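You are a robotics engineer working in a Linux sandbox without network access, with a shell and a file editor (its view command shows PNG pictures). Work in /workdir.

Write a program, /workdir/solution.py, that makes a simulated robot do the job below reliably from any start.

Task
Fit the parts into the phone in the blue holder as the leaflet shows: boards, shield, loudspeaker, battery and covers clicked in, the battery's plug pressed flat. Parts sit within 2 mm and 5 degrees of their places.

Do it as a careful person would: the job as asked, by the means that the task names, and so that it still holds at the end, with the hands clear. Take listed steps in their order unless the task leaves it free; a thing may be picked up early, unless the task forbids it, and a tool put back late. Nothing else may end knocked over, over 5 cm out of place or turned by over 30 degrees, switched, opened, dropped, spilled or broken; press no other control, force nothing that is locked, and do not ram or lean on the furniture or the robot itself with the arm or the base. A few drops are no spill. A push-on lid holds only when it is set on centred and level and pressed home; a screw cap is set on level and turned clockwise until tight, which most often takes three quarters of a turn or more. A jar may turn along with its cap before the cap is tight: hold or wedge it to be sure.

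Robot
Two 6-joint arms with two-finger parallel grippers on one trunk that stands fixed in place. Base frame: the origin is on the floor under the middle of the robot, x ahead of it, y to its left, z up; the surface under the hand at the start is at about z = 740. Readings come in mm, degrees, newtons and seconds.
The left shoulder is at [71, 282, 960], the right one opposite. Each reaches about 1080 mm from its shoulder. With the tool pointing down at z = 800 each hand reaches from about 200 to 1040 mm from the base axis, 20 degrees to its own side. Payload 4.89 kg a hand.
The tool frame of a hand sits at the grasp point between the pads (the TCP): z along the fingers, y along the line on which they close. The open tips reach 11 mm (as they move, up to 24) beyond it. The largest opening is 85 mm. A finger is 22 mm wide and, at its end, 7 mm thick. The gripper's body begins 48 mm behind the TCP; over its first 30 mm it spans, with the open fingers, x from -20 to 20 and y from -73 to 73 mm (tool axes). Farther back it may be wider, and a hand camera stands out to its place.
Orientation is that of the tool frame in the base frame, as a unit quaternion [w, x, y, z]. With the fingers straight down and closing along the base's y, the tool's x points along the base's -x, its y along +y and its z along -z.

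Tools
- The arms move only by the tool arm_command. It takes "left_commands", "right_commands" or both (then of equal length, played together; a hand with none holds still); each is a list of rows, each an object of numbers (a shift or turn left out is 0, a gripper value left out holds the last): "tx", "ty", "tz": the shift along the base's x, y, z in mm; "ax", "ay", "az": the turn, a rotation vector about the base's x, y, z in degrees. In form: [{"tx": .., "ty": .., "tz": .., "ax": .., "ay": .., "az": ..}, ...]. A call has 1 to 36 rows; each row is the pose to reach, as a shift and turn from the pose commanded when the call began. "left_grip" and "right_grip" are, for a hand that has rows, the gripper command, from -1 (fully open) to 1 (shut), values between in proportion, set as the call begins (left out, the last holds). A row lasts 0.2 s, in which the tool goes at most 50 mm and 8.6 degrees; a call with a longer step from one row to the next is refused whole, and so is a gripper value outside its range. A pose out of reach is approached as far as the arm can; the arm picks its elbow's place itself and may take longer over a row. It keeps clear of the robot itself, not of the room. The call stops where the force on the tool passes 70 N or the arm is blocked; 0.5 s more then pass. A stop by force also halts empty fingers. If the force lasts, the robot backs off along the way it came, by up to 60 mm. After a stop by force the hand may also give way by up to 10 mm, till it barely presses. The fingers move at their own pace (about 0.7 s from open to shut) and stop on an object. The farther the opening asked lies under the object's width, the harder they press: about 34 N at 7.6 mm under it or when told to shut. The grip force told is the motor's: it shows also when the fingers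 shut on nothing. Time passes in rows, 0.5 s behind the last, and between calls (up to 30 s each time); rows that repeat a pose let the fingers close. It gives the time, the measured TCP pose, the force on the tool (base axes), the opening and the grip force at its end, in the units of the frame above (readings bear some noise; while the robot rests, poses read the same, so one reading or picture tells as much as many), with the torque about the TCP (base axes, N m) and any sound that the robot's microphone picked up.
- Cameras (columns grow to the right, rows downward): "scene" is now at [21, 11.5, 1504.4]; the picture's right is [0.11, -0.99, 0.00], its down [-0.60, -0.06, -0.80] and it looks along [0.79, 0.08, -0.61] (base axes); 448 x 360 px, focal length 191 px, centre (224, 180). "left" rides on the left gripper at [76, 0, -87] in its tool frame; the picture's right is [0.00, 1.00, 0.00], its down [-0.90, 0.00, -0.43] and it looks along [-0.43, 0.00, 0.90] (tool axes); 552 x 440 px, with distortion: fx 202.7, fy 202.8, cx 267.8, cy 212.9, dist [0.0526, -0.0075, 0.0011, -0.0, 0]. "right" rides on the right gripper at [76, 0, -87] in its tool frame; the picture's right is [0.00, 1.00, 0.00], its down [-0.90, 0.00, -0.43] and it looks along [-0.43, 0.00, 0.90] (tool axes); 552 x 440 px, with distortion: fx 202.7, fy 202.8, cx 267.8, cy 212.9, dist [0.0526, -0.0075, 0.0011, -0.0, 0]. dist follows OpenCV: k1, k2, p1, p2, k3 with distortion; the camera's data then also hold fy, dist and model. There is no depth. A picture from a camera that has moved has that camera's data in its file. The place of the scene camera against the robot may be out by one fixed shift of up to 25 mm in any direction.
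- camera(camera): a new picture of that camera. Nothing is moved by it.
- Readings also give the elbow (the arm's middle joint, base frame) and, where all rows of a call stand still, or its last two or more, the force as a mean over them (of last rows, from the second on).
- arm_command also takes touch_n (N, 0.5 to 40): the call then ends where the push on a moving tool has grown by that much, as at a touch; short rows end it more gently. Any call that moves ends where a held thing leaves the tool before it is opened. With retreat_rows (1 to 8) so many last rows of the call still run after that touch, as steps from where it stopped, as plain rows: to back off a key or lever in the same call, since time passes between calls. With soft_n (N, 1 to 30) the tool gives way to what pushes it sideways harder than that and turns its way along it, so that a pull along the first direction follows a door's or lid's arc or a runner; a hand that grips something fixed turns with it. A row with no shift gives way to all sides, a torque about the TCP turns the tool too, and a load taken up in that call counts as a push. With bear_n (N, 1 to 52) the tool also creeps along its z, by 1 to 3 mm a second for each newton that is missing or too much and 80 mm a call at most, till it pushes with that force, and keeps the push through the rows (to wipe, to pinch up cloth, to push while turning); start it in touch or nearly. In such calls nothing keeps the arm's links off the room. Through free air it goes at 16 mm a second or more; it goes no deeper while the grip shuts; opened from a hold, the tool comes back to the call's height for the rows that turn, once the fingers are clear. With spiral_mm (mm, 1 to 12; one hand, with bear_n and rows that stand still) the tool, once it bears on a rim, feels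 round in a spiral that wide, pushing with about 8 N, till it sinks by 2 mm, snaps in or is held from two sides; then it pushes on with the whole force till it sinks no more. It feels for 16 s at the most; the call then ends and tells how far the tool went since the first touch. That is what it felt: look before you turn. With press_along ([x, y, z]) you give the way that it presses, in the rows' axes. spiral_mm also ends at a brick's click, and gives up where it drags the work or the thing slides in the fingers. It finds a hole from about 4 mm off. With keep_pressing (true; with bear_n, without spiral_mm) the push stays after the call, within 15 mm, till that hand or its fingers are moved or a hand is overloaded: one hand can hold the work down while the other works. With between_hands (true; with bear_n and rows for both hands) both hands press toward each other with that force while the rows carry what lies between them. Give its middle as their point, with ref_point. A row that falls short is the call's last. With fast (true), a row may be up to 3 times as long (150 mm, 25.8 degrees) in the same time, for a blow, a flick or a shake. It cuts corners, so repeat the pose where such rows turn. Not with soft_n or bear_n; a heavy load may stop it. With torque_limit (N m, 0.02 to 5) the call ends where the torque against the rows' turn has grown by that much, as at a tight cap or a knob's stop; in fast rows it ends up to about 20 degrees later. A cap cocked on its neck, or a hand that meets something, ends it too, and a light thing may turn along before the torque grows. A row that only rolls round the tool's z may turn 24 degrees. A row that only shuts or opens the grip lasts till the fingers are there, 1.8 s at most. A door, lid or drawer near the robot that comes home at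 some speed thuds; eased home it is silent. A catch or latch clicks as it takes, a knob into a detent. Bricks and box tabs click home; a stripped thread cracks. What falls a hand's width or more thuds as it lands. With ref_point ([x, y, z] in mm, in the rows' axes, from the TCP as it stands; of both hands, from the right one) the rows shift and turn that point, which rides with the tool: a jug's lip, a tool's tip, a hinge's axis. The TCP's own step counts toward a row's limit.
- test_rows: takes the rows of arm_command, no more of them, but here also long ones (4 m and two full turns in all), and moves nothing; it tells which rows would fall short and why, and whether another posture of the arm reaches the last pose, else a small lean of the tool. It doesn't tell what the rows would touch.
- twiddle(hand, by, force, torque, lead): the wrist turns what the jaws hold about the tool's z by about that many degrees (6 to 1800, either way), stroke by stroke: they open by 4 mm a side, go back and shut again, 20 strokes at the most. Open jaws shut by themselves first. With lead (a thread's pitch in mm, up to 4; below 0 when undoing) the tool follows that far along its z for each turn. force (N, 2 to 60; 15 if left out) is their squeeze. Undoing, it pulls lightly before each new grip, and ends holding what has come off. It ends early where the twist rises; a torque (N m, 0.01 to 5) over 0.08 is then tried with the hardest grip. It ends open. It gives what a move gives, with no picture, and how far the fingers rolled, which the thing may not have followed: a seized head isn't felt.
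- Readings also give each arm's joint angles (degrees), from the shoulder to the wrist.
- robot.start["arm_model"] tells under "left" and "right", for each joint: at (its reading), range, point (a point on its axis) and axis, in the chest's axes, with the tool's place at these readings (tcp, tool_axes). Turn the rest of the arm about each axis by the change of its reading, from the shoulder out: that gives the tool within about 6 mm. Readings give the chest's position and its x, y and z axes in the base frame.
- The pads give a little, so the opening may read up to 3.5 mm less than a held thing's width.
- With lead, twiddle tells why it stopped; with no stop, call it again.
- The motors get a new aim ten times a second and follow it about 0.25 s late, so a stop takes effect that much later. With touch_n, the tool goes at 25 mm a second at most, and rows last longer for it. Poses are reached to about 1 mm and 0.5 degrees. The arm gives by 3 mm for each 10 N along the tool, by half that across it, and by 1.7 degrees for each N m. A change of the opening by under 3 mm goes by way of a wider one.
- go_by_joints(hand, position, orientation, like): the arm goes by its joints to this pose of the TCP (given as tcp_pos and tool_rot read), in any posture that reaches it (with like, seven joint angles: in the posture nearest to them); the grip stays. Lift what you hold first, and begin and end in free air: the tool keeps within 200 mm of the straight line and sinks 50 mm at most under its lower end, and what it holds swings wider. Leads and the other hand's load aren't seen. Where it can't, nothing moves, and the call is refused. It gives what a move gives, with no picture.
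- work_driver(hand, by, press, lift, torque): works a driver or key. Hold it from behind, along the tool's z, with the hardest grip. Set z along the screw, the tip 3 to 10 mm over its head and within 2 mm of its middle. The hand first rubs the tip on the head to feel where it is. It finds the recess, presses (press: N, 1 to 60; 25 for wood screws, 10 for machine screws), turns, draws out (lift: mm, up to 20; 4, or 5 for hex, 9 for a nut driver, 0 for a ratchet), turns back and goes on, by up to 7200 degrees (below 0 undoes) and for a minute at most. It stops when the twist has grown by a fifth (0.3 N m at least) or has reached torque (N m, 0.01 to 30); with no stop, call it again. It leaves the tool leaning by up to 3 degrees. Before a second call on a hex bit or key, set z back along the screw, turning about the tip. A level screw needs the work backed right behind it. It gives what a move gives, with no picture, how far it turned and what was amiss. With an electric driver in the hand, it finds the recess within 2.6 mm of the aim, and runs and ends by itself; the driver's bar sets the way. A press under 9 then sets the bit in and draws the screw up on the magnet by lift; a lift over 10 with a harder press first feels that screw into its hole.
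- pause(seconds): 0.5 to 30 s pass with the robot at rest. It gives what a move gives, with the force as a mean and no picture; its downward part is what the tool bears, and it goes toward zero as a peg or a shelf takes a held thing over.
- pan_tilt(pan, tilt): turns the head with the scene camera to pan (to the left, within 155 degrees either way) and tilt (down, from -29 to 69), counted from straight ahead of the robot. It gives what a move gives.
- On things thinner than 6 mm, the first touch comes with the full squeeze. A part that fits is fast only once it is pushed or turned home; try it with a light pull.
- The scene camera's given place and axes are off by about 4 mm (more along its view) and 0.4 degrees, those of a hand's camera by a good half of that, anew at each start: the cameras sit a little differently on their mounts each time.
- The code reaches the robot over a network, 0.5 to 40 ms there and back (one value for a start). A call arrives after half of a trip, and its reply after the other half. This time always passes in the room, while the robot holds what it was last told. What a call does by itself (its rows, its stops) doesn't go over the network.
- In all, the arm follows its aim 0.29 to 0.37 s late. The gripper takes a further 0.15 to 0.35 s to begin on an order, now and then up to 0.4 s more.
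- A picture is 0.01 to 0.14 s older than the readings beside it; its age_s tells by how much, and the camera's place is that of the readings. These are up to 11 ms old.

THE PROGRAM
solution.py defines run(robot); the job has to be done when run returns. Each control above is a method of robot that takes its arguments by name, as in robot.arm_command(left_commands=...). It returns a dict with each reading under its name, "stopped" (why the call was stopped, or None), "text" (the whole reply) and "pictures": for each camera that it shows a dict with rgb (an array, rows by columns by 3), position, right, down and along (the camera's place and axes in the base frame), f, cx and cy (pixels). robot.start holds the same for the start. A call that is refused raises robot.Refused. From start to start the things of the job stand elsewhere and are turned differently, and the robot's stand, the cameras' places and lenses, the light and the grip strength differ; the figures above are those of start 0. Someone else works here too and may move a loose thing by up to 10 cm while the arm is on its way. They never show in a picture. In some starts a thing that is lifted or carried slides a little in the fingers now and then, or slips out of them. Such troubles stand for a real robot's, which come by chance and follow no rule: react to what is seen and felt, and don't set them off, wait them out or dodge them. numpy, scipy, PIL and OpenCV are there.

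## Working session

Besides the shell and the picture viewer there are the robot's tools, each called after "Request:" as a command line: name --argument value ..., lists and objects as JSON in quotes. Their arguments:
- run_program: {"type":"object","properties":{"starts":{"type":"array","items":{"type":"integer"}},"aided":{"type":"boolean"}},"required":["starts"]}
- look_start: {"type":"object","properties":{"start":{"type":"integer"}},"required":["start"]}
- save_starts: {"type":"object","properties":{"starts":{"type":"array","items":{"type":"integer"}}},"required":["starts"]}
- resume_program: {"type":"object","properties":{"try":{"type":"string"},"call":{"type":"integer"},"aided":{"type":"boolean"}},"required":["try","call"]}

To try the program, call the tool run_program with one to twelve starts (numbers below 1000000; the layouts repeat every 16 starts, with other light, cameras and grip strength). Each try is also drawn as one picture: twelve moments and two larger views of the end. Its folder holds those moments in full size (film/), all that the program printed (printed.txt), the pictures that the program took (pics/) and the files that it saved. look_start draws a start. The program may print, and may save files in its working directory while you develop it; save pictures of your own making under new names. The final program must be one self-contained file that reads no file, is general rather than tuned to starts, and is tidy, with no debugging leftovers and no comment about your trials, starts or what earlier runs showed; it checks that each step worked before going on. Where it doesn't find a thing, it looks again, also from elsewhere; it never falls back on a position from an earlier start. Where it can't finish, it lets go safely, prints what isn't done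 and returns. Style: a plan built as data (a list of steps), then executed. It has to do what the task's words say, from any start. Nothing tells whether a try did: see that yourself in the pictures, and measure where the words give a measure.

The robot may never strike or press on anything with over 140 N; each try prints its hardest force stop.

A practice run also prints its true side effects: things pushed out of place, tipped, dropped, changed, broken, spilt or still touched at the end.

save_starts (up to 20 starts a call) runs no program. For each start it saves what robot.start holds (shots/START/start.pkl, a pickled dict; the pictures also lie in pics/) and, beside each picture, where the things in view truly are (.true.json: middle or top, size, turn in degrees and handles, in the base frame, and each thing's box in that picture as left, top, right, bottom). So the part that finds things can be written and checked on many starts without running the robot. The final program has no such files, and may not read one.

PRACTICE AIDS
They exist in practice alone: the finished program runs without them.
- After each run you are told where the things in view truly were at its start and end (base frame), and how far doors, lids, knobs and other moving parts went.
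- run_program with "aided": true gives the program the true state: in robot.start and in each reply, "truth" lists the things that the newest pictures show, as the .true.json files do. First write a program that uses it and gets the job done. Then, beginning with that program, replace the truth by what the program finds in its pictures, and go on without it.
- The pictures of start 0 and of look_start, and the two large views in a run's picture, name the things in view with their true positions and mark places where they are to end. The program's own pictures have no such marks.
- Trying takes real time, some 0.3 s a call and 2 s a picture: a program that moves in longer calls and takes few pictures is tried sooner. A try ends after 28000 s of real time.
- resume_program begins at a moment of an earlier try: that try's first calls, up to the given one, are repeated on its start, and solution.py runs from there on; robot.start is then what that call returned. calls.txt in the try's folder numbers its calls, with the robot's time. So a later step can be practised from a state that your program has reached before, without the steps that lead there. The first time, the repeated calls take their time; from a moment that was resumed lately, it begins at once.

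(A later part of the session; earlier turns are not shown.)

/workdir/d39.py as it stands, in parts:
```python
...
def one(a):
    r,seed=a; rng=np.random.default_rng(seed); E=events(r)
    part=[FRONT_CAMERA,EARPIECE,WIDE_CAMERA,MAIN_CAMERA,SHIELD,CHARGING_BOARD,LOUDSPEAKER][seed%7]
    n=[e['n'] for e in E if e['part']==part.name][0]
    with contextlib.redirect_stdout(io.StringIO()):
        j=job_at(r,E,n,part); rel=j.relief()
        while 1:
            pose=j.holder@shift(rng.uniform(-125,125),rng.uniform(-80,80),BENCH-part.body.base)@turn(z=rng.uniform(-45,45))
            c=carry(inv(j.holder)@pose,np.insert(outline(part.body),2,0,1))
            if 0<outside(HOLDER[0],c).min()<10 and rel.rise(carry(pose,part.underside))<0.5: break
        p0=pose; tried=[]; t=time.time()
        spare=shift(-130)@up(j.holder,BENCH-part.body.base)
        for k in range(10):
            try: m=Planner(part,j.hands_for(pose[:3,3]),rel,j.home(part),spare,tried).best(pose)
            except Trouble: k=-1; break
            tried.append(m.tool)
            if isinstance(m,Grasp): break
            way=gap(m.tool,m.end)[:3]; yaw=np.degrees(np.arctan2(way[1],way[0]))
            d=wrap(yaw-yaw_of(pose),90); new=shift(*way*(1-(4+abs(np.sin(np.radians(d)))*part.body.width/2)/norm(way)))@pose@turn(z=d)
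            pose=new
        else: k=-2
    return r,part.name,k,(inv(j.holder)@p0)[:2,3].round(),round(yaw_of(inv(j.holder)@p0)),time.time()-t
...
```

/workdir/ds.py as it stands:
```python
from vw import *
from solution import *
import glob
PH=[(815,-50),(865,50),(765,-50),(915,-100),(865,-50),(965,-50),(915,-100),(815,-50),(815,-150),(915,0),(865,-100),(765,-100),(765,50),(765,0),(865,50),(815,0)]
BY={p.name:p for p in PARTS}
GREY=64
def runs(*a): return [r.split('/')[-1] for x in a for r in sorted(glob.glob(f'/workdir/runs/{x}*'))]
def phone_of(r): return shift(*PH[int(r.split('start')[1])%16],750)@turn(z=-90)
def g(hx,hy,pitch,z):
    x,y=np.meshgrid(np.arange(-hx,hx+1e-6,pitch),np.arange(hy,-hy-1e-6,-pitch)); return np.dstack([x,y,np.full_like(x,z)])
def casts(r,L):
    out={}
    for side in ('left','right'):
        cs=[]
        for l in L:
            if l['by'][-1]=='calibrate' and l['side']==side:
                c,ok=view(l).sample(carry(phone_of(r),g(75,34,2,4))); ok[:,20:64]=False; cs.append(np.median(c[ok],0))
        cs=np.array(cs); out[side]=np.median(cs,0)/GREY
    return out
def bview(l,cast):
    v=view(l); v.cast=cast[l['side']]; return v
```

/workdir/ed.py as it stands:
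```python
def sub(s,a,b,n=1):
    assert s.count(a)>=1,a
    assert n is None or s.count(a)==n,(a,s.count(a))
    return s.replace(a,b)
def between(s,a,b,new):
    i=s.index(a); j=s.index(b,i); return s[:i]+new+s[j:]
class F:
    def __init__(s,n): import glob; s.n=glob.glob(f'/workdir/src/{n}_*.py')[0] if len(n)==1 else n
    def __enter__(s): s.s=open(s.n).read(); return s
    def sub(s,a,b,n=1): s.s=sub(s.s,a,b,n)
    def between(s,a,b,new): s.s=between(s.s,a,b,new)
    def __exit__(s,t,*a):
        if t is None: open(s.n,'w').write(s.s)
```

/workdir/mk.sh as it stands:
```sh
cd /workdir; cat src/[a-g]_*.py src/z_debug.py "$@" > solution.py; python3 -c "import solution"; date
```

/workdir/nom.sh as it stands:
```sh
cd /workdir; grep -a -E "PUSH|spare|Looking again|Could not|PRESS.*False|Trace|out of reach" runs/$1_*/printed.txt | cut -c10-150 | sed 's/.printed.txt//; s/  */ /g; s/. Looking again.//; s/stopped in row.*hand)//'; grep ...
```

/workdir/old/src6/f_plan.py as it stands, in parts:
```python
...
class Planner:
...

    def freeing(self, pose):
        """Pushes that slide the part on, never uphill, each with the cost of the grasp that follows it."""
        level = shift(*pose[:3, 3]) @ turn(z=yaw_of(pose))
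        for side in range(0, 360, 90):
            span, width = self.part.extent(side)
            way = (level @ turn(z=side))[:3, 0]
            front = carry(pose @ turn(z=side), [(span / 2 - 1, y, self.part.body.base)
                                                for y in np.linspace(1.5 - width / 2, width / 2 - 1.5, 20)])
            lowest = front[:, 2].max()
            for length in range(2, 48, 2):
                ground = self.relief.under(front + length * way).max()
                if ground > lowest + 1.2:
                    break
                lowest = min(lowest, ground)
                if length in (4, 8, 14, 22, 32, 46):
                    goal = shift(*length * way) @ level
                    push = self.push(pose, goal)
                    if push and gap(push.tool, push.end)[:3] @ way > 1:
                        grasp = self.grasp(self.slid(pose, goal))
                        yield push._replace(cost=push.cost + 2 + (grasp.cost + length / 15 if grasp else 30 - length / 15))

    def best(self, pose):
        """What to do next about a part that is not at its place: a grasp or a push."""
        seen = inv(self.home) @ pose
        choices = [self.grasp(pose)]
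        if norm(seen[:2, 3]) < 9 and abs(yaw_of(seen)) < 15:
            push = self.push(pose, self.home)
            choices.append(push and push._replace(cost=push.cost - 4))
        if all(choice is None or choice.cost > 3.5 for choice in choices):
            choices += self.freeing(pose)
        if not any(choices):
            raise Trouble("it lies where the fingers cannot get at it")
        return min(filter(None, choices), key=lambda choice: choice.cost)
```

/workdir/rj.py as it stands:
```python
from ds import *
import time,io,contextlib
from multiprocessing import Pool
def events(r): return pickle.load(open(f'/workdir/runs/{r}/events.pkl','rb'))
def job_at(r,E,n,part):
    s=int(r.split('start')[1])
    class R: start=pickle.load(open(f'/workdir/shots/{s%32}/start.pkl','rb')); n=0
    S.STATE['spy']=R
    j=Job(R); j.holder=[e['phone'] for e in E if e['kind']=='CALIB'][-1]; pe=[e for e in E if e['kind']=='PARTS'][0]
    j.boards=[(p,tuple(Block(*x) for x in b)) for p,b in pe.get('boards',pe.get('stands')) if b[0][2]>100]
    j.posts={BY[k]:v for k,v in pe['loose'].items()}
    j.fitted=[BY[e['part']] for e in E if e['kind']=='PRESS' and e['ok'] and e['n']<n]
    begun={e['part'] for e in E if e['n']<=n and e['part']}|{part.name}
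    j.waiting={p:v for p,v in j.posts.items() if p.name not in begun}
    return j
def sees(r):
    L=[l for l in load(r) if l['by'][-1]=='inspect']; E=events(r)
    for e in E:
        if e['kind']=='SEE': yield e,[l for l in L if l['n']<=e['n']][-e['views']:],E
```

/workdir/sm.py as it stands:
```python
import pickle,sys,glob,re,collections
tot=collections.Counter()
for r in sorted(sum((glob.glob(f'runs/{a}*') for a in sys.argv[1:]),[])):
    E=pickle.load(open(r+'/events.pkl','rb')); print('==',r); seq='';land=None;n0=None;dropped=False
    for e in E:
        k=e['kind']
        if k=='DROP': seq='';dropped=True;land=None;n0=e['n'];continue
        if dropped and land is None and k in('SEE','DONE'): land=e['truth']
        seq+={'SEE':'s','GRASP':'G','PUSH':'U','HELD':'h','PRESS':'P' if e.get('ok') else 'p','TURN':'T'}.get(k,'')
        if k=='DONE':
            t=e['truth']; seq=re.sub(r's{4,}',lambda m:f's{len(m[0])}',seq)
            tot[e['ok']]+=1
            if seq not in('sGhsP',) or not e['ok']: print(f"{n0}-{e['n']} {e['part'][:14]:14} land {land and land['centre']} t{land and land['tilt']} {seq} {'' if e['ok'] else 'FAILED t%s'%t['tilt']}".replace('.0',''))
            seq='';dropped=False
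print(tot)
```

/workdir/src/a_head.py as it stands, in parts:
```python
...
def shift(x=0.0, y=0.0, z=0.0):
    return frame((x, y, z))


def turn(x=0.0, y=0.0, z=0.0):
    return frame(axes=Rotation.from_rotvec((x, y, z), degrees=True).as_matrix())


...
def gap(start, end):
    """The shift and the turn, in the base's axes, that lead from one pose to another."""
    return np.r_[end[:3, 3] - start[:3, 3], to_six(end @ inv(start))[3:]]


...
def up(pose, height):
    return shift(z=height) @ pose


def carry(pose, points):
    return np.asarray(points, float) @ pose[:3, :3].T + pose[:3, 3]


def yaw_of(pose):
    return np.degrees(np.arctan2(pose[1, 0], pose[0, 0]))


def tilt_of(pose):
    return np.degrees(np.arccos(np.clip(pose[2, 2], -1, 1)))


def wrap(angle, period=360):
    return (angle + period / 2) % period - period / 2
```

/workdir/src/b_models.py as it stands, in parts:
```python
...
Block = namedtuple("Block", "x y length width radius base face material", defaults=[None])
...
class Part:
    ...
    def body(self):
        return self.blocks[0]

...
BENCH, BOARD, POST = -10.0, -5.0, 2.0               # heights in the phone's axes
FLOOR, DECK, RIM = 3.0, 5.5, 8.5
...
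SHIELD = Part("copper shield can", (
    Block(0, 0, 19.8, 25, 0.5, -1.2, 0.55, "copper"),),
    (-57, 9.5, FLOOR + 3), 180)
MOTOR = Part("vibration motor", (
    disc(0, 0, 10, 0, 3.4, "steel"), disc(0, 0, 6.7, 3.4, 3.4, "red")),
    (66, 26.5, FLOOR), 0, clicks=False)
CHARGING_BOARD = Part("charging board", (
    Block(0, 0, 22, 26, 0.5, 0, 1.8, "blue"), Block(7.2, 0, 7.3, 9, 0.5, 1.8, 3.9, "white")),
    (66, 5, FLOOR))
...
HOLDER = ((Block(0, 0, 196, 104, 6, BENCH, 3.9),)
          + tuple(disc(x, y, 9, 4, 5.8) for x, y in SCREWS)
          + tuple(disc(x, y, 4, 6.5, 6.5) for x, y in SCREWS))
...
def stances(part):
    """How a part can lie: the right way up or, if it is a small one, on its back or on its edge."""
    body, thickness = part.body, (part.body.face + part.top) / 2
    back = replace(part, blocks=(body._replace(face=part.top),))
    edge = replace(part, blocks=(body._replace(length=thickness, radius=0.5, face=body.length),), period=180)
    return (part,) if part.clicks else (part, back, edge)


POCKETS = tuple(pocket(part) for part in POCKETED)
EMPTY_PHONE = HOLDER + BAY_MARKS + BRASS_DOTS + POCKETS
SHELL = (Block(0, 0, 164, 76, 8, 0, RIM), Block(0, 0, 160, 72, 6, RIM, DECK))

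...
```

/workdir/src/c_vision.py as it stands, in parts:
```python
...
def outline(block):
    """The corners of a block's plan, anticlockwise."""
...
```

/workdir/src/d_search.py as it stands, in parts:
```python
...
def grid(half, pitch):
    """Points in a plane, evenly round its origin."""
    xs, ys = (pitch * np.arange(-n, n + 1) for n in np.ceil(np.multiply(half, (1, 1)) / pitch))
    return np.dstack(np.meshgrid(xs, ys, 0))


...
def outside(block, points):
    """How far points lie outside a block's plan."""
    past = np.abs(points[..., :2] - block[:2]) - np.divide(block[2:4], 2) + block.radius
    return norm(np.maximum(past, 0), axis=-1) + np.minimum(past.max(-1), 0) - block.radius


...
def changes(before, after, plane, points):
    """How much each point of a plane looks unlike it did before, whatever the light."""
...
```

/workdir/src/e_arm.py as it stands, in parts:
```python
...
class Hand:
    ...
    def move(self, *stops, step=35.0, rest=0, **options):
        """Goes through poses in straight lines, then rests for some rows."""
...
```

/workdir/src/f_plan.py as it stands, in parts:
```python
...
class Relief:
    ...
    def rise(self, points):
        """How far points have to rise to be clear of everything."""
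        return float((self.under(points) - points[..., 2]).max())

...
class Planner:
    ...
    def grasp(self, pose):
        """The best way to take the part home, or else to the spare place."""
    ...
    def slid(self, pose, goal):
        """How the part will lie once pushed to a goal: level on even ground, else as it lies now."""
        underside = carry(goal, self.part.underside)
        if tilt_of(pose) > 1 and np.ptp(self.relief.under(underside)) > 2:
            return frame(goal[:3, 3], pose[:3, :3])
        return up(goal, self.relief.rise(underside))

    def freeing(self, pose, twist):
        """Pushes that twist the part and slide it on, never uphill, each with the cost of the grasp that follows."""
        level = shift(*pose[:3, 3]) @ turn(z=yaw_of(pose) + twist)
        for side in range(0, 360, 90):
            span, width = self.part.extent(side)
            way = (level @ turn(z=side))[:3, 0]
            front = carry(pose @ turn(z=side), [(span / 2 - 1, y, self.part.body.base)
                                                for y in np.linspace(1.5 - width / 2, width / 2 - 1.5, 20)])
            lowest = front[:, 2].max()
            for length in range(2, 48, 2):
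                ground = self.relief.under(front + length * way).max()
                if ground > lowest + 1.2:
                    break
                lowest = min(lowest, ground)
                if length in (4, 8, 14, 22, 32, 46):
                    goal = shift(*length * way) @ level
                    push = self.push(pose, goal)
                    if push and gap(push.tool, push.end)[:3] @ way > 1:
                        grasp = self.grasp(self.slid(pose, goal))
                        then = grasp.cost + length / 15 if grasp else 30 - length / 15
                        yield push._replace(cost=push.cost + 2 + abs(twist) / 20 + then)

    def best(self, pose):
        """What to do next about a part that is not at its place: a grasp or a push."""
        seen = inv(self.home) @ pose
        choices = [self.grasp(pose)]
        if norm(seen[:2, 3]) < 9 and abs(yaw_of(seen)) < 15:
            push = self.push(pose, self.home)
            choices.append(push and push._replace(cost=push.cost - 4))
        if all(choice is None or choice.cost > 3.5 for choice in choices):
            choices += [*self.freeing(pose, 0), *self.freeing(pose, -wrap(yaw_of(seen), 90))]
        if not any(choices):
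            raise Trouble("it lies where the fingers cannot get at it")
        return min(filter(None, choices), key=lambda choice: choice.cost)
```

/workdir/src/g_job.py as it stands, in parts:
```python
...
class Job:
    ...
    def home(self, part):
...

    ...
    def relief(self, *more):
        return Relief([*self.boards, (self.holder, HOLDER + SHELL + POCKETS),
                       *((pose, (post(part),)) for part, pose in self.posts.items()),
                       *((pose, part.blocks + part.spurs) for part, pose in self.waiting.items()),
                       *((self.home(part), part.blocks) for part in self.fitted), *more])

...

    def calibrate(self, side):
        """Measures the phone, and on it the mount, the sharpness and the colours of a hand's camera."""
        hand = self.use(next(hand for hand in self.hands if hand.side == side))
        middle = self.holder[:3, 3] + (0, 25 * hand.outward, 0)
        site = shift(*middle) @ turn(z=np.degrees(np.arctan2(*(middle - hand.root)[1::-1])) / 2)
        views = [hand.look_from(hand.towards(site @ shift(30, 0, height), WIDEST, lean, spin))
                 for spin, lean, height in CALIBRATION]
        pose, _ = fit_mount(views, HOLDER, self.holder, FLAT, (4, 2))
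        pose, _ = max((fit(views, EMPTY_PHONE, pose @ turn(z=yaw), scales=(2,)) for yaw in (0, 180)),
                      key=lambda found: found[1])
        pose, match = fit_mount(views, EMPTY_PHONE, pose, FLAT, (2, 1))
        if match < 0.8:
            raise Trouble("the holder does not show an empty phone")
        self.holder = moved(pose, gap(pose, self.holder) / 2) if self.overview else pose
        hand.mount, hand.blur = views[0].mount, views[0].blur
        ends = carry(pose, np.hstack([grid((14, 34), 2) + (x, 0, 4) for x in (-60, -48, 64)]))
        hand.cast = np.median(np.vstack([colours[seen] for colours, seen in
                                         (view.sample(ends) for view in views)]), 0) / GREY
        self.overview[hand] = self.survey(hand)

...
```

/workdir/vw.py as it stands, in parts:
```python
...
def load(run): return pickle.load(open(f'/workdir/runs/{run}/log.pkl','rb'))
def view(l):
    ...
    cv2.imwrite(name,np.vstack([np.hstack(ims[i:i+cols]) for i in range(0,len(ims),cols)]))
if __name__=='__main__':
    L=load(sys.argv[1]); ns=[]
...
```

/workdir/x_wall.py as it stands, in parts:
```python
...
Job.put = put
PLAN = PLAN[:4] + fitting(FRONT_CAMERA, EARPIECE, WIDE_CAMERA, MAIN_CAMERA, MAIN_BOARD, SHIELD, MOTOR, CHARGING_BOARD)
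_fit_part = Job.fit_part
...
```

Request:
run_program --starts '[16,17,18,19,21,26]' --aided true

```text
start 16: the program ran to its end; ended at 1168 s after 666 calls; force stops 0; side effects: none; picture: runs/026_start16/film.png
truly, at the start (base frame, mm): main camera middle [699.0, 189.0, 755.0], turned -93.0 degrees; wide camera middle [768.0, 240.0, 755.0], turned -107.0 degrees; front camera middle [690.0, 131.0, 754.0], turned -95.0 degrees; earpiece middle [709.0, 250.0, 754.0], turned -104.0 degrees; main board middle [759.0, 183.0, 754.0], turned -96.0 degrees; copper shield can middle [749.0, 122.0, 752.0], turned -103.0 degrees; charging board middle [870.0, -320.0, 754.0], turned -98.0 degrees; loudspeaker box middle [883.0, -267.0, 754.0], turned -109.0 degrees; yellow-edged phone battery middle [777.0, -280.0, 754.0], turned -101.0 degrees; main board cover middle [834.0, 197.0, 752.0], turned -102.0 degrees; white antenna cover middle [857.0, -377.0, 752.0], turned -99.0 degrees; knurled ring nut middle [670.0, 365.0, 747.0], turned -90.0 degrees; steel heater tube middle [745.0, 355.0, 789.0], turned -90.0 degrees; new heater middle [805.0, 355.0, 782.0], turned -90.0 degrees; heater stand middle [805.0, 355.0, 753.0], turned -90.0 degrees; small parts board middle [770.0, 177.0, 746.0], turned -99.0 degrees
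truly, at the end (base frame, mm): main camera middle [790.0, 20.0, 756.0], turned -90.0 degrees; wide camera middle [755.0, -47.0, 743.0], turned -134.0 degrees; front camera middle [840.0, 25.0, 755.0], turned 0.0 degrees; earpiece middle [818.0, 26.0, 755.0], turned -90.0 degrees; vibration motor middle [842.0, -116.0, 755.0], turned -161.0 degrees; main board middle [823.0, 3.0, 755.0], turned -90.0 degrees; copper shield can middle [825.0, 7.0, 757.0], turned -90.0 degrees; charging board middle [820.0, -116.0, 755.0], turned -89.0 degrees; loudspeaker box middle [883.0, -267.0, 754.0], turned -109.0 degrees; yellow-edged phone battery middle [777.0, -280.0, 754.0], turned -101.0 degrees; main board cover middle [834.0, 197.0, 752.0], turned -102.0 degrees; knurled ring nut middle [670.0, 365.0, 747.0], turned -90.0 degrees; steel heater tube middle [745.0, 355.0, 789.0], turned -90.0 degrees; heater stand middle [805.0, 355.0, 753.0], turned -90.0 degrees; battery parts board middle [826.0, -310.0, 746.0], turned -103.0 degrees; battery ribbon plug middle [794.0, -235.0, 761.0], turned to 45.0 degrees (shut 0.0, open 70.0)
truly, parts that move: battery ribbon plug turns from 0 (shut) to 70 (open) degrees: 45 at the start, 45 to 45 on the way, 45 at the end

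start 17: the program ran to its end; ended at 1473 s after 825 calls; force stops 0; side effects: none; picture: runs/026_start17/film.png
truly, at the start (base frame, mm): main camera middle [735.0, 256.0, 755.0], turned -79.0 degrees; wide camera middle [789.0, 324.0, 755.0], turned -93.0 degrees; earpiece middle [729.0, 318.0, 754.0], turned -90.0 degrees; main board middle [795.0, 266.0, 754.0], turned -82.0 degrees; copper shield can middle [801.0, 204.0, 752.0], turned -89.0 degrees; charging board middle [822.0, -160.0, 754.0], turned -92.0 degrees; loudspeaker box middle [828.0, -106.0, 754.0], turned -103.0 degrees; yellow-edged phone battery middle [724.0, -131.0, 754.0], turned -95.0 degrees; main board cover middle [864.0, 299.0, 752.0], turned -88.0 degrees; white antenna cover middle [815.0, -218.0, 752.0], turned -93.0 degrees; knurled ring nut middle [720.0, 465.0, 747.0], turned -90.0 degrees; steel heater tube middle [795.0, 455.0, 789.0], turned -90.0 degrees; small parts board middle [807.0, 263.0, 746.0], turned -85.0 degrees; battery parts board middle [777.0, -155.0, 746.0], turned -97.0 degrees; new heater middle [855.0, 455.0, 782.0], turned -90.0 degrees; heater stand middle [855.0, 455.0, 753.0], turned -90.0 degrees
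truly, at the end (base frame, mm): main camera middle [839.0, 119.0, 756.0], turned -90.0 degrees; wide camera middle [807.0, -31.0, 743.0], turned -84.0 degrees; front camera middle [808.0, -41.0, 742.0], turned 6.0 degrees; earpiece middle [868.0, 125.0, 755.0], turned -89.0 degrees; vibration motor middle [891.0, -17.0, 755.0], turned -33.0 degrees; main board middle [872.0, 103.0, 755.0], turned -90.0 degrees; copper shield can middle [874.0, 107.0, 757.0], turned -89.0 degrees; charging board middle [870.0, -16.0, 755.0], turned -90.0 degrees; loudspeaker box middle [828.0, -106.0, 754.0], turned -103.0 degrees; yellow-edged phone battery middle [724.0, -131.0, 754.0], turned -95.0 degrees; main board cover middle [864.0, 299.0, 752.0], turned -88.0 degrees; white antenna cover middle [815.0, -218.0, 752.0], turned -93.0 degrees; knurled ring nut middle [720.0, 465.0, 747.0], turned -90.0 degrees; steel heater tube middle [795.0, 455.0, 789.0], turned -90.0 degrees; heater stand middle [855.0, 455.0, 753.0], turned -90.0 degrees; small parts board middle [807.0, 263.0, 746.0], turned -85.0 degrees
truly, parts that move: battery ribbon plug turns from 0 (shut) to 70 (open) degrees: 45 at the start, 45 to 45 on the way, 45 at the end

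start 18: the program ran to its end; ended at 753 s after 462 calls; force stops 0; side effects: none; picture: runs/026_start18/film.png
truly, at the start (base frame, mm): main camera middle [669.0, 146.0, 755.0], turned -58.0 degrees; wide camera middle [695.0, 229.0, 755.0], turned -72.0 degrees; front camera middle [695.0, 95.0, 754.0], turned -60.0 degrees; earpiece middle [641.0, 202.0, 754.0], turned -69.0 degrees; vibration motor middle [809.0, 161.0, 754.0], turned -64.0 degrees; main board middle [721.0, 177.0, 754.0], turned -61.0 degrees; copper shield can middle [748.0, 121.0, 752.0], turned -68.0 degrees; charging board middle [825.0, -257.0, 754.0], turned -73.0 degrees; loudspeaker box middle [814.0, -204.0, 754.0], turned -84.0 degrees; yellow-edged phone battery middle [724.0, -261.0, 754.0], turned -76.0 degrees; main board cover middle [774.0, 232.0, 752.0], turned -67.0 degrees; white antenna cover middle [838.0, -314.0, 752.0], turned -74.0 degrees; steel heater tube middle [695.0, 355.0, 789.0], turned -90.0 degrees; new heater middle [755.0, 355.0, 782.0], turned -90.0 degrees; burnt heater middle [815.0, 355.0, 782.0], turned -90.0 degrees; knurled ring nut middle [620.0, 365.0, 747.0], turned -90.0 degrees
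truly, at the end (base frame, mm): main camera middle [739.0, 20.0, 756.0], turned -180.0 degrees; wide camera middle [739.0, 1.0, 756.0], turned 0.0 degrees; front camera middle [789.0, 25.0, 755.0], turned -180.0 degrees; earpiece middle [768.0, 25.0, 755.0], turned -90.0 degrees; vibration motor middle [792.0, -116.0, 755.0], turned -90.0 degrees; main board middle [772.0, 3.0, 755.0], turned -89.0 degrees; copper shield can middle [774.0, 7.0, 757.0], turned -91.0 degrees; charging board middle [770.0, -116.0, 755.0], turned -90.0 degrees; loudspeaker box middle [814.0, -204.0, 754.0], turned -84.0 degrees; yellow-edged phone battery middle [724.0, -261.0, 754.0], turned -76.0 degrees; main board cover middle [774.0, 232.0, 752.0], turned -67.0 degrees; white antenna cover middle [838.0, -314.0, 752.0], turned -74.0 degrees; knurled ring nut middle [620.0, 365.0, 747.0], turned -90.0 degrees; steel heater tube middle [695.0, 355.0, 789.0], turned -90.0 degrees; new heater middle [755.0, 355.0, 782.0], turned -90.0 degrees; heater stand middle [755.0, 355.0, 753.0], turned -90.0 degrees
truly, parts that move: battery ribbon plug turns from 0 (shut) to 70 (open) degrees: 45 at the start, 45 to 45 on the way, 45 at the end

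start 19: the program ran to its end; ended at 1900 s after 970 calls; force stops 0; side effects: none; picture: runs/026_start19/film.png
truly, at the start (base frame, mm): main camera middle [753.0, 135.0, 755.0], turned -83.0 degrees; wide camera middle [812.0, 198.0, 755.0], turned -97.0 degrees; earpiece middle [752.0, 196.0, 754.0], turned -94.0 degrees; main board middle [813.0, 140.0, 754.0], turned -86.0 degrees; copper shield can middle [815.0, 78.0, 752.0], turned -93.0 degrees; charging board middle [971.0, -359.0, 754.0], turned -85.0 degrees; loudspeaker box middle [971.0, -304.0, 754.0], turned -96.0 degrees; yellow-edged phone battery middle [871.0, -340.0, 754.0], turned -88.0 degrees; main board cover middle [885.0, 168.0, 752.0], turned -92.0 degrees; white antenna cover middle [970.0, -417.0, 752.0], turned -86.0 degrees; knurled ring nut middle [770.0, 315.0, 747.0], turned -90.0 degrees; steel heater tube middle [845.0, 305.0, 789.0], turned -90.0 degrees; small parts board middle [825.0, 136.0, 746.0], turned -89.0 degrees
truly, at the end (base frame, mm): main camera middle [889.0, -30.0, 756.0], turned 179.0 degrees; wide camera middle [889.0, -49.0, 756.0], turned 180.0 degrees; front camera middle [939.0, -25.0, 755.0], turned -180.0 degrees; earpiece middle [855.0, -124.0, 742.0], turned -105.0 degrees; vibration motor middle [941.0, -165.0, 755.0], turned -54.0 degrees; main board middle [923.0, -47.0, 755.0], turned -90.0 degrees; copper shield can middle [925.0, -43.0, 757.0], turned -92.0 degrees; yellow-edged phone battery middle [871.0, -340.0, 754.0], turned -88.0 degrees; main board cover middle [885.0, 168.0, 752.0], turned -92.0 degrees; knurled ring nut middle [770.0, 315.0, 747.0], turned -90.0 degrees; steel heater tube middle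 [845.0, 305.0, 789.0], turned -90.0 degrees
truly, parts that move: battery ribbon plug turns from 0 (shut) to 70 (open) degrees: 45 at the start, 45 to 45 on the way, 45 at the end

start 21: the program ran to its end; ended at 1467 s after 758 calls; force stops 0; side effects: none; picture: runs/026_start21/film.png
truly, at the start (base frame, mm): main camera middle [798.0, 200.0, 755.0], turned -84.0 degrees; wide camera middle [858.0, 262.0, 755.0], turned -98.0 degrees; earpiece middle [798.0, 262.0, 754.0], turned -95.0 degrees; main board middle [858.0, 204.0, 754.0], turned -87.0 degrees; copper shield can middle [858.0, 142.0, 752.0], turned -94.0 degrees; charging board middle [975.0, -271.0, 754.0], turned -64.0 degrees; loudspeaker box middle [955.0, -220.0, 754.0], turned -75.0 degrees; yellow-edged phone battery middle [875.0, -291.0, 754.0], turned -67.0 degrees; main board cover middle [930.0, 229.0, 752.0], turned -93.0 degrees; white antenna cover middle [996.0, -326.0, 752.0], turned -65.0 degrees; knurled ring nut middle [820.0, 365.0, 747.0], turned -90.0 degrees; steel heater tube middle [895.0, 355.0, 789.0], turned -90.0 degrees; small parts board middle [870.0, 200.0, 746.0], turned -90.0 degrees; new heater middle [955.0, 355.0, 782.0], turned -90.0 degrees; heater stand middle [955.0, 355.0, 753.0], turned -90.0 degrees; burnt heater middle [1015.0, 355.0, 782.0], turned -90.0 degrees
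truly, at the end (base frame, mm): main camera middle [940.0, 20.0, 756.0], turned -90.0 degrees; wide camera middle [904.0, -2.0, 743.0], turned -42.0 degrees; front camera middle [989.0, 24.0, 755.0], turned -92.0 degrees; earpiece middle [968.0, 25.0, 755.0], turned -90.0 degrees; vibration motor middle [992.0, -116.0, 755.0], turned -62.0 degrees; main board middle [973.0, 3.0, 755.0], turned -90.0 degrees; copper shield can middle [975.0, 7.0, 757.0], turned -90.0 degrees; yellow-edged phone battery middle [875.0, -291.0, 754.0], turned -67.0 degrees; main board cover middle [930.0, 229.0, 752.0], turned -93.0 degrees; knurled ring nut middle [820.0, 365.0, 747.0], turned -90.0 degrees; steel heater tube middle [895.0, 355.0, 789.0], turned -90.0 degrees
truly, parts that move: battery ribbon plug turns from 0 (shut) to 70 (open) degrees: 45 at the start, 45 to 45 on the way, 45 at the end

start 26: the program ran to its end; ended at 1154 s after 666 calls; force stops 0; side effects: none; picture: runs/026_start26/film.png
truly, at the start (base frame, mm): main camera middle [769.0, 143.0, 755.0], turned -86.0 degrees; wide camera middle [831.0, 203.0, 755.0], turned -100.0 degrees; front camera middle [768.0, 85.0, 754.0], turned -88.0 degrees; earpiece middle [771.0, 205.0, 754.0], turned -97.0 degrees; main board middle [829.0, 145.0, 754.0], turned -89.0 degrees; copper shield can middle [828.0, 83.0, 752.0], turned -96.0 degrees; charging board middle [861.0, -338.0, 754.0], turned -74.0 degrees; loudspeaker box middle [850.0, -284.0, 754.0], turned -85.0 degrees; yellow-edged phone battery middle [759.0, -339.0, 754.0], turned -77.0 degrees; main board cover middle [902.0, 169.0, 752.0], turned -95.0 degrees; white antenna cover middle [872.0, -395.0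, 752.0], turned -75.0 degrees; knurled ring nut middle [720.0, 315.0, 747.0], turned -90.0 degrees; steel heater tube middle [795.0, 305.0, 789.0], turned -90.0 degrees; battery parts board middle [816.0, -347.0, 746.0], turned -79.0 degrees; small parts board middle [841.0, 141.0, 746.0], turned -92.0 degrees; new heater middle [855.0, 305.0, 782.0], turned -90.0 degrees
truly, at the end (base frame, mm): main camera middle [839.0, -30.0, 756.0], turned 0.0 degrees; wide camera middle [839.0, -49.0, 756.0], turned -90.0 degrees; front camera middle [889.0, -25.0, 755.0], turned -180.0 degrees; earpiece middle [868.0, -24.0, 755.0], turned -90.0 degrees; vibration motor middle [968.0, -93.0, 742.0], turned -89.0 degrees; main board middle [873.0, -47.0, 755.0], turned -90.0 degrees; copper shield can middle [875.0, -43.0, 757.0], turned -88.0 degrees; charging board middle [870.0, -166.0, 755.0], turned -90.0 degrees; yellow-edged phone battery middle [759.0, -339.0, 754.0], turned -77.0 degrees; main board cover middle [902.0, 169.0, 752.0], turned -95.0 degrees; knurled ring nut middle [720.0, 315.0, 747.0], turned -90.0 degrees; steel heater tube middle [795.0, 305.0, 789.0], turned -90.0 degrees; battery parts board middle [816.0, -347.0, 746.0], turned -79.0 degrees; new heater middle [855.0, 305.0, 782.0], turned -90.0 degrees; heater stand middle [855.0, 305.0, 753.0], turned -90.0 degrees; red scrap tray middle [865.0, 625.0, 754.0], turned -87.0 degrees
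truly, parts that move: battery ribbon plug turns from 0 (shut) to 70 (open) degrees: 45 at the start, 45 to 45 on the way, 45 at the end
```

```bash
cd /workdir && python3 sm.py 026 | grep -v ' sGhsP $'; grep -a FAILED runs/026_*/printed.txt | cut -c10-170 | sed 's/.printed.txt//'
```

```text
== runs/026_start16
126-223 earpiece       land [754, -134, 742] t0 sUssUssUsGssGssGhsP 
241-371 wide camera    land [754, -84, 743] t0 sUsUsUsUsUssUssUssUsUsUssU FAILED t0
392-446 main camera    land [737, -33, 743] t180 ssGhsGhsP 
== runs/026_start17
79-335 front camera   land [802, -35, 742] t0 sUssUssUssUssUsUssUssUs27 FAILED t0
410-550 wide camera    land [804, 4, 743] t0 sUsUsUsUsUssGssUssUssUsUssG FAILED t0
== runs/026_start18
123-156 earpiece       land [827, 3, 742] t0 ssGhsP 
== runs/026_start19
75-146 front camera   land [890, 10, 742] t0 sUssUsUsGhsP 
173-439 earpiece       land [851, -143, 742] t0 sUsUsUssUssUssUssUssUs29U FAILED t0
461-601 wide camera    land [865, 7, 743] t0 sUsUssUssUssUssUsUssGssGhsP 
624-679 main camera    land [846, -110, 743] t0 sGssGhsP 
762-845 copper shield  land [918, 15, 741] t0 sUsUsUsUsUsGhsP 
920-968 charging board land [843, -179, 742] t0 sGssGhsP 
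== runs/026_start21
79-196 front camera   land [901, -85, 742] t0 sUsUsUssUssUssUsGhssP 
220-270 earpiece       land [966, 59, 742] t0 sUsUsGhsP 
287-443 wide camera    land [902, -5, 743] t0 sUssGssGssUssGssGssUssGssGsUsU FAILED t0
462-505 main camera    land [944, 62, 743] t0 sUsGhsP 
642-708 vibration moto land [1006, -159, 742] t0 sUssUsGssGhsP 
== runs/026_start26
139-187 earpiece       land [796, -98, 742] t0 sUsGhsP 
441-609 vibration moto land [925, -55, 742] t0 ssGssGs4GssUssGssUssUssGssUss FAILED t0
Counter({True: 42, False: 6})
start16:[371] DONE wide camera FAILED it does not go into its place calls 148 T[755, -49, 743] -120 tilt 0 [740, 745]
start17:[335] DONE front camera FAILED budget calls 281 T[807, -19, 742] -24 tilt 0 [740, 744]
start17:[550] DONE wide camera FAILED it does not go into its place calls 165 T[807, -31, 743] -84 tilt 0 [740, 745]
start19:[439] DONE earpiece FAILED budget calls 293 T[855, -124, 742] -106 tilt 0 [740, 744]
start21:[443] DONE wide camera FAILED it does not go into its place calls 173 T[905, -2, 743] -41 tilt 0 [740, 745]
start26:[609] DONE vibration moto FAILED it does not go into its place calls 189 T[968, -93, 742] -89 tilt 0 [740, 744]
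```

```bash
cd /workdir && cat > pq.sh <<'E'
grep -a -v '^$' runs/$1/printed.txt | awk -F'[][]' -v a=$2 -v b=$3 '/^\[/{n=$2+0} n>=a&&n<=b' | sed -E 's/(front|wide|main) camera|earpiece|vibration mot(o|or)//; s/ tilt 0//g; s/\[74[0-9], 7[45][0-9]\]//; s/  */ /g; s/grounded True/G/; s/grounded False/-/; s/. Looking again.//' | cut -c1-110
E
sh pq.sh 026_start16 241 371; echo; sh pq.sh 026_start17 79 170; echo; sh pq.sh 026_start19 173 230
```

```text
[241] DROP wall
The : dropped
[246] SEE 0.32 u2 [753.8 -83.8 740. ] -127.8 T[754, -84, 743] -128 
[246] PUSH left lean 0 head 52 cost 2.5 - way [4.6 5.92 0. ]
[256] SEE 0.32 u2 [754.2 -76.4 740. ] -129.2 T[754, -76, 743] -130 
[256] PUSH left lean 0 head -90 cost 5.2 - way [ 0.02 13.5 0. ]
[266] SEE 0.30 u2 [754.2 -76.4 740. ] -129.8 T[754, -76, 743] -130 
[266] PUSH left lean 0 head -0 cost 5.3 - way [ 0.02 13.5 0. ]
[278] SEE 0.30 u2 [754.1 -66.7 740. ] -126.1 T[754, -67, 743] -126 
[278] PUSH left lean 0 head 54 cost 2.5 - way [4.42 6.06 0. ]
[288] SEE 0.30 u2 [755.2 -62.1 740. ] -125.4 T[755, -62, 743] -126 
[288] PUSH left lean 0 head -90 cost 5.1 - way [ 0.02 13.5 0. ]
The : the fingers do not get down behind it
[297] SEE 0.28 u2 [755.3 -62.1 740. ] -125.9 T[755, -62, 743] -126 
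[301] SEE 0.29 u4 [755.3 -61.9 740. ] -125.9 T[755, -62, 743] -126 
[301] PUSH left lean 0 head 90 cost 5.1 - way [ 0.02 13.5 0. ]
The : the fingers do not get down behind it
[313] SEE 0.30 u2 [755.2 -62.1 740. ] -125.5 T[755, -62, 743] -126 
[317] SEE 0.33 u4 [755.2 -62. 740. ] -125.7 T[755, -62, 743] -126 
[317] PUSH left lean 12 head -90 cost 5.2 - way [ 0.02 13.5 0. ]
The : the fingers do not get down behind it
[328] SEE 0.29 u2 [755.2 -62.1 740. ] -125.8 T[755, -62, 743] -126 
[332] SEE 0.31 u4 [755.2 -62. 740. ] -125.8 T[755, -62, 743] -126 
[332] PUSH left lean 0 head -0 cost 5.2 - way [ 0.02 13.5 0. ]
[343] SEE 0.30 u2 [754.6 -52.9 740. ] -120.1 T[755, -53, 743] -121 
[343] PUSH left lean 0 head 60 cost 2.4 - way [3.76 6.49 0. ]
[353] SEE 0.29 u2 [755.6 -48.6 740. ] -120.3 T[755, -49, 743] -120 
[353] PUSH left lean 0 head -90 cost 4.8 - way [ 0.02 13.5 0. ]
The : the fingers do not get down behind it
[363] SEE 0.29 u2 [755.4 -48.4 740. ] -120.0 T[755, -49, 743] -120 
[367] SEE 0.31 u4 [755.4 -48.4 740. ] -120.7 T[755, -49, 743] -120 
[367] PUSH left lean 0 head 90 cost 4.8 - way [ 0.02 13.5 0. ]
The : the fingers do not get down behind it
[371] DONE FAILED it does not go into its place calls 148 T[755, -49, 743] -120 

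[79] DROP wall
The : dropped
[84] SEE 0.15 u2 [802.5 -34.5 740. ] -132.7 T[802, -35, 742] -45 
[84] PUSH left lean 0 head 47 cost 3.7 G way [8.14 8.82 0. ]
[95] SEE 0.13 e2 [802.3 -26.6 752.3] -129.8 tilt 52 T[807, -28, 742] -43 
[99] SEE 0.23 u4 [807.1 -27.8 740. ] -131.7 T[807, -28, 742] -43 
[99] PUSH left lean 0 head -90 cost 6.2 G way [-0.05 13.5 0. ]
The : the fingers do not get down behind it
[111] SEE 0.02 u2 [807.1 -27.8 740. ] -132.6 T[807, -28, 742] -43 
[115] SEE 0.19 u4 [807.2 -28. 740. ] -131.5 T[807, -28, 742] -43 
[115] PUSH left lean 0 head 0 cost 6.2 G way [-0.05 13.5 0. ]
[126] SEE 0.19 e2 [801. -24.9 755.2] -134.2 tilt 53 T[807, -27, 742] -43 
[130] SEE 0.21 u4 [807.1 -26.4 740. ] -132.4 T[807, -27, 742] -43 
[130] PUSH left lean 0 head 90 cost 6.3 G way [-0.05 13.5 0. ]
The : the fingers do not get down behind it
[140] SEE 0.18 e2 [805. -29.7 738. ] -141.4 tilt 3 T[807, -27, 742] -43 
[144] SEE 0.21 u4 [807. -26.5 740. ] -131.7 T[807, -27, 742] -43 
[144] PUSH left lean 12 head -90 cost 6.3 G way [-0.05 13.5 0. ]
[155] SEE 0.08 u2 [807.6 -19. 740. ] -109.6 T[807, -19, 742] -24 
[155] PUSH left lean 18 head -90 cost 5.5 G way [-0.05 13.5 0. ]
The : the fingers do not get down behind it
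[164] SEE 0.16 e2 [802. -18.7 742.1] -24.1 tilt 32 T[807, -19, 742] -24 
[168] SEE 0.16 u4 [807.6 -19. 740. ] -112.6 T[807, -19, 742] -24 
[168] PUSH left lean 0 head -90 cost 6.0 G way [-0.09 27. 0. ]
The : the fingers do not get down behind it

[173] DROP wall
The : dropped
[179] SEE 0.36 u2 [ 850.9 -142.9 740. ] -135.0 T[851, -143, 742] -133 
[179] PUSH left lean 42 head -0 cost 11.5 G way [ -0. -12. 0.]
[191] SEE 0.36 u2 [ 850.9 -143. 740. ] -134.6 T[851, -143, 742] -133 
[191] PUSH left lean 42 head -0 cost 11.6 G way [ 0.01 16.5 0. ]
[204] SEE 0.29 u2 [ 853.8 -138.7 740. ] -133.6 T[854, -139, 742] -133 
[204] PUSH right lean 0 head 90 cost 11.9 G way [ -0. -12. 0.]
The : the fingers do not get down behind it
[219] SEE 0.29 u2 [ 853.8 -138.7 740. ] -133.7 T[854, -139, 742] -133 
[223] SEE 0.33 u4 [ 853.8 -138.7 740. ] -133.4 T[854, -139, 742] -133 
[223] PUSH right lean 0 head -90 cost 9.9 G way [ -0. -12. 0.]
The : the fingers do not get down behind it
```

```bash
cd /workdir && export OMP_NUM_THREADS=1 OPENBLAS_NUM_THREADS=1 && python3 - <<'E'
from ed import *
with F('f') as f:
    f.sub('''    def freeing(self, pose, twist):
        """Pushes that twist the part and slide it on, never uphill, each with the cost of the grasp that follows."""
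        level = shift(*pose[:3, 3]) @ turn(z=yaw_of(pose) + twist)
''','''    def freeing(self, pose):
        """Pushes that slide the part on, never uphill, each with the cost of the grasp that follows it."""
        level = shift(*pose[:3, 3]) @ turn(z=yaw_of(pose))
''')
    f.sub("push.cost + 2 + abs(twist) / 20 + then","push.cost + 2 + then")
    f.sub("return up(goal, self.relief.rise(underside))","return up(goal, min(0.5, self.relief.rise(underside)))")
    f.sub('''    def best(self, pose):''','''    def by_corners(self, pose):
        """Ways to get the part away from a wall by its corners, as if it were a box square to the phone."""
        twist = wrap(yaw_of(inv(self.home) @ pose), 90)
        length, width = np.ptp(outline(self.part.body) @ turn(z=twist)[:2, :2], axis=0)
        box = replace(self.part, blocks=(self.part.body._replace(length=length, width=width),), period=180)
        planner, pose = replace(self, part=box, home=self.spare.copy()), pose @ turn(z=-twist)
        return [move._replace(cost=move.cost + 3) for move in (planner.grasp(pose), *planner.freeing(pose)) if move]

    def best(self, pose):''')
    f.sub('''[*self.freeing(pose, 0), *self.freeing(pose, -wrap(yaw_of(seen), 90))]
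''','''self.freeing(pose)
        if all(choice is None or choice.cost > 7 for choice in choices):
            choices += self.by_corners(pose)
''')
with F('b') as f:
    f.sub("SHELL = (Block(0, 0, 164, 76, 8, 0, RIM),","SHELL = (Block(0, 0, 197.5, 105.5, 6, BENCH, 3.9), Block(0, 0, 164, 76, 8, 0, RIM),")
with F('g') as f:
    f.sub("HOLDER + SHELL + POCKETS","SHELL + HOLDER[1:] + POCKETS")
s=open('d39.py').read()
s=sub(s,"new=shift(*way*(1-(4+abs(np.sin(np.radians(d)))*part.body.width/2)/norm(way)))@pose@turn(z=d)","new=shift(*way*(1-3.5/norm(way)))@pose")
open('d39.py','w').write(s)
E
sh mk.sh; time python3 d39.py
```

```text
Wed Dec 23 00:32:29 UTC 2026
[(-1, 4), (0, 79), (1, 20), (2, 1), (3, 1)] 0.5081674189794632
69 earpiece -1 [105.  31.] -4
69 front ca -1 [103.  -7.] 0
69 earpiece -1 [109.  19.] -36
69 charging -1 [-50.  70.] 21
real	0m31.643s
user	0m53.183s
sys	0m0.147s
```

```bash
cd /workdir && export OMP_NUM_THREADS=1 OPENBLAS_NUM_THREADS=1 && python3 - <<'E'
from ed import *
with F('f') as f:
    f.sub('''        planner, pose = replace(self, part=box, home=self.spare.copy()), pose @ turn(z=-twist)
''','''        planner, pose = replace(self, part=box, home=self.spare @ turn(z=90)), pose @ turn(z=-twist)
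''')
with F('x_wall.py') as f:
    f.sub("MAIN_BOARD, SHIELD, MOTOR, CHARGING_BOARD","MOTOR, CHARGING_BOARD")
E
sh pq.sh 026_start26 441 520; echo; sh pq.sh 026_start21 287 350; sh mk.sh x_wall.py
```

```text
[441] DROP wall
The : dropped
[447] SEE 0.30 e2 [900.4 -50.4 751.9] -2.0 tilt 44 T[925, -55, 742] -90 
[451] SEE 0.38 u4 [918.3 -45.8 755.5] -90.5 tilt 20 T[925, -55, 742] -90 
[451] GRASP left lean 22 head -1 cost 2.4 - span 10 home
The : the fingers did not close on it
[463] SEE 0.37 e2 [903.6 -53.1 748.7] -178.5 tilt 43 T[925, -55, 742] -90 
[467] SEE 0.20 u4 [919.1 -46.1 753.9] -90.0 T[925, -55, 742] -90 
[467] GRASP right lean 10 head 0 cost 1.5 G span 10 home
The : the fingers did not close on it
[484] SEE 0.18 e2 [906.6 -57.5 747.6] -1.2 tilt 45 T[968, -93, 742] -89 
[488] SEE 0.16 e4 [906.5 -59.9 746.5] -179.2 tilt 40 T[968, -93, 742] -89 
The : it lies where the fingers cannot get at it
[493] SEE 0.22 e2 [899.1 -58.4 759.3] -0.4 tilt 39 T[968, -93, 742] -89 
[497] SEE 0.11 e4 [893.7 -57.5 755.5] -1.2 T[968, -93, 742] -89 
[497] GRASP right lean 2 head 89 cost 1.1 - span 3.4 home
The : the fingers did not close on it
[510] SEE 0.17 e2 [889.6 -59.8 771.1] -3.5 tilt 42 T[968, -93, 742] -89 
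[514] SEE 0.24 e4 [885.2 -64.8 751.3] -89.2 tilt 59 T[968, -93, 742] -89 
[514] PUSH right lean 0 head 90 cost 2.3 - way [ -0.05 -12. 0. ]

[287] DROP wall
The : dropped
[293] SEE 0.29 u2 [902.3 -4.6 740. ] -74.5 T[902, -5, 743] -76 
[293] PUSH left lean 36 head -0 cost 30.3 G way [ -0. -51. 0.]
[305] SEE 0.23 e2 [908.9 -51.2 761.7] -4.8 tilt 7 T[905, -27, 743] -41 
[309] SEE 0.17 e4 [907.7 -68.1 761.6] -9.1 tilt 8 T[905, -27, 743] -41 
[309] GRASP right lean 6 head 81 cost 2.7 - span 4.4 home
The : the fingers did not close on it
[324] SEE 0.23 e2 [899.8 -90.4 759.1] -179.9 T[905, -27, 743] -41 
[328] SEE 0.27 e4 [900.5 -62.9 758.2] -179.8 T[905, -27, 743] -41 
[328] GRASP right lean 4 head 90 cost 1.2 - span 4.4 home
The : the fingers did not close on it
[340] SEE 0.30 b2 [911.1 -85.4 759.8] -88.9 T[905, -27, 743] -41 
[344] SEE 0.20 e4 [910.4 -53.1 753.1] -1.8 tilt 43 T[905, -27, 743] -41 
[344] PUSH right lean 12 head -2 cost -0.6 - way [-11.99 0.38 0. ]
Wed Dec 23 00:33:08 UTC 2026
```

```bash
cd /workdir && export OMP_NUM_THREADS=1 OPENBLAS_NUM_THREADS=1 && cat vw.py | head -14; cat > d40.py <<'E'
from rj import *
def one(r):
    out=[]
    try: E=events(r)
    except Exception: return out
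    if not any(e['kind']=='SEE' and e.get('shapes',1)>1 for e in E): return out
    LL=load(r); ov={s:[view(l) for l in LL if l['side']==s and l['by'][-2:]==['calibrate','survey']] for s in('left','right')}
    for s in ov:
        for v,l in zip(ov[s],[l for l in LL if l['side']==s and l['by'][-2:]==['calibrate','survey']]): v.cast=l['cast']
    for e,ls,E in sees(r):
        if e.get('shapes',1)==1 or not e['truth']: continue
        part=BY[e['part']]; st=stances(part)[e['stance']]; t=e['truth']
        with contextlib.redirect_stdout(io.StringIO()): j=job_at(r,E,e['n'],part)
        j.fitted=[p for p in j.fitted if p is not part]
        if norm(gap(j.home(part),e['pose'])[:2])<3 and e['stance']==0: continue
        c=carry(e['pose'],(0,0,st.top/2)); d=norm(c-t['centre'])
        vs=[view(l) for l in ls]
        for v,l in zip(vs,ls): v.cast=l['cast']
        pts=grid(30,1); ch=changes(ov[ls[-1]['side']],vs,e['pose']@shift(z=st.body.face),pts); m=outside(st.body,pts)<0
        out.append((r,e['n'],part.name[:5],'ube'[e['stance']],e['views'],round(e['score'],2),round(d,1),t['tilt'],round(tilt_of(e['pose'])),round(j.relief().rise(carry(e['pose'],st.underside)),1),round(float(ch[m].mean()),2)))
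    return out
if __name__=='__main__':
    with Pool(2) as p: R=sum(p.map(one,runs('019','020','021','022','023','024','026')),[])
    pickle.dump(R,open('d40.pkl','wb')); print(len(R))
    for st in 'ube':
        for real in (True,False):
            X=[x for x in R if x[3]==st and (x[6]<5)==real]
            if not X: continue
            A=np.array([[x[5],x[8],x[9],x[10]] for x in X],float)
            print(st,real,len(X)); print(np.percentile(A,[0,5,25,50,75,95,100],axis=0).T.round(2))
E
time python3 d40.py
```

```text
import pickle,sys,cv2,numpy as np
import solution as S
def load(run): return pickle.load(open(f'/workdir/runs/{run}/log.pkl','rb'))
def view(l):
    rgb=cv2.imdecode(l['png'],1); fx,fy,cx,cy=l['lens']
    return S.View(dict(rgb=rgb,f=fx,fy=fy,cx=cx,cy=cy,dist=l['dist']),l['tool'],l['opening'],l['mount'],l['blur'],l.get('cast',1.0))
def crop(v,at=None,half=(50,40),k=4,shapes=(),text=''):
    p=v.pixels(S.carry(S.inv(v.camera),at if at is not None else S.carry(v.tool,(0,0,28))))
    x0,y0=int(p[0])-half[0],int(p[1])-half[1]
    M=np.array([[k,0,-k*x0+(k-1)/2],[0,k,-k*y0+(k-1)/2]],float)
    im=cv2.warpAffine(v.rgb.astype(np.uint8),M,(2*half[0]*k,2*half[1]*k),flags=cv2.INTER_CUBIC)[...,::-1].copy()
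    for blocks,pose,col in shapes:
        for b in blocks:
            q=v.pixels(S.carry(S.inv(v.camera)@pose,np.insert(S.outline(b),2,max(b.face,b.base),1)))
552
u True 245
[[-0.21  0.    0.21  0.31  0.41  0.61  0.69]
 [ 0.    0.    0.    0.    0.    2.4  74.  ]
 [-3.6   0.    0.    0.    0.   13.9  15.3 ]
 [ 0.34  0.43  0.63  0.84  0.95  1.15  1.42]]
u False 90
[[ -1.31  -0.52  -0.05   0.08   0.13   0.21   0.38]
 [  0.     0.     0.     0.    17.75  35.2   76.  ]
 [-39.9  -20.76  -4.77   0.     0.     5.46  12.9 ]
 [  0.     0.02   0.09   0.19   0.74   1.06   1.39]]
b True 54
[[ 0.03  0.23  0.48  0.54  0.57  0.6   0.69]
 [ 0.    0.    0.    0.    0.   20.7  25.  ]
 [-0.4   0.    0.    0.    0.    0.74  1.3 ]
 [ 0.45  0.48  0.6   0.76  1.01  1.62  2.06]]
b False 6
[[  0.11   0.12   0.18   0.29   0.38   0.42   0.42]
 [  0.     0.     0.     0.    12.    26.5   30.  ]
 [-12.2  -10.62  -5.72  -2.6    0.     9.98  13.3 ]
 [  0.08   0.08   0.1    0.16   0.22   0.52   0.61]]
e True 80
[[-0.18 -0.09  0.37  0.45  0.49  0.54  0.57]
 [ 0.    0.    0.    0.    0.   25.   46.  ]
 [-2.2   0.    0.    0.    0.    1.71 11.3 ]
 [ 0.26  0.34  0.47  0.56  0.88  1.06  1.22]]
e False 77
[[ -1.83  -0.25   0.05   0.19   0.24   0.33   0.38]
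 [  0.     0.     0.    21.    38.    47.4   59.  ]
 [-44.5  -20.58 -13.1   -4.     0.     8.72  12.9 ]
 [  0.     0.     0.07   0.27   0.62   1.04   2.27]]
real	0m8.437s
user	0m12.823s
sys	0m1.465s
```

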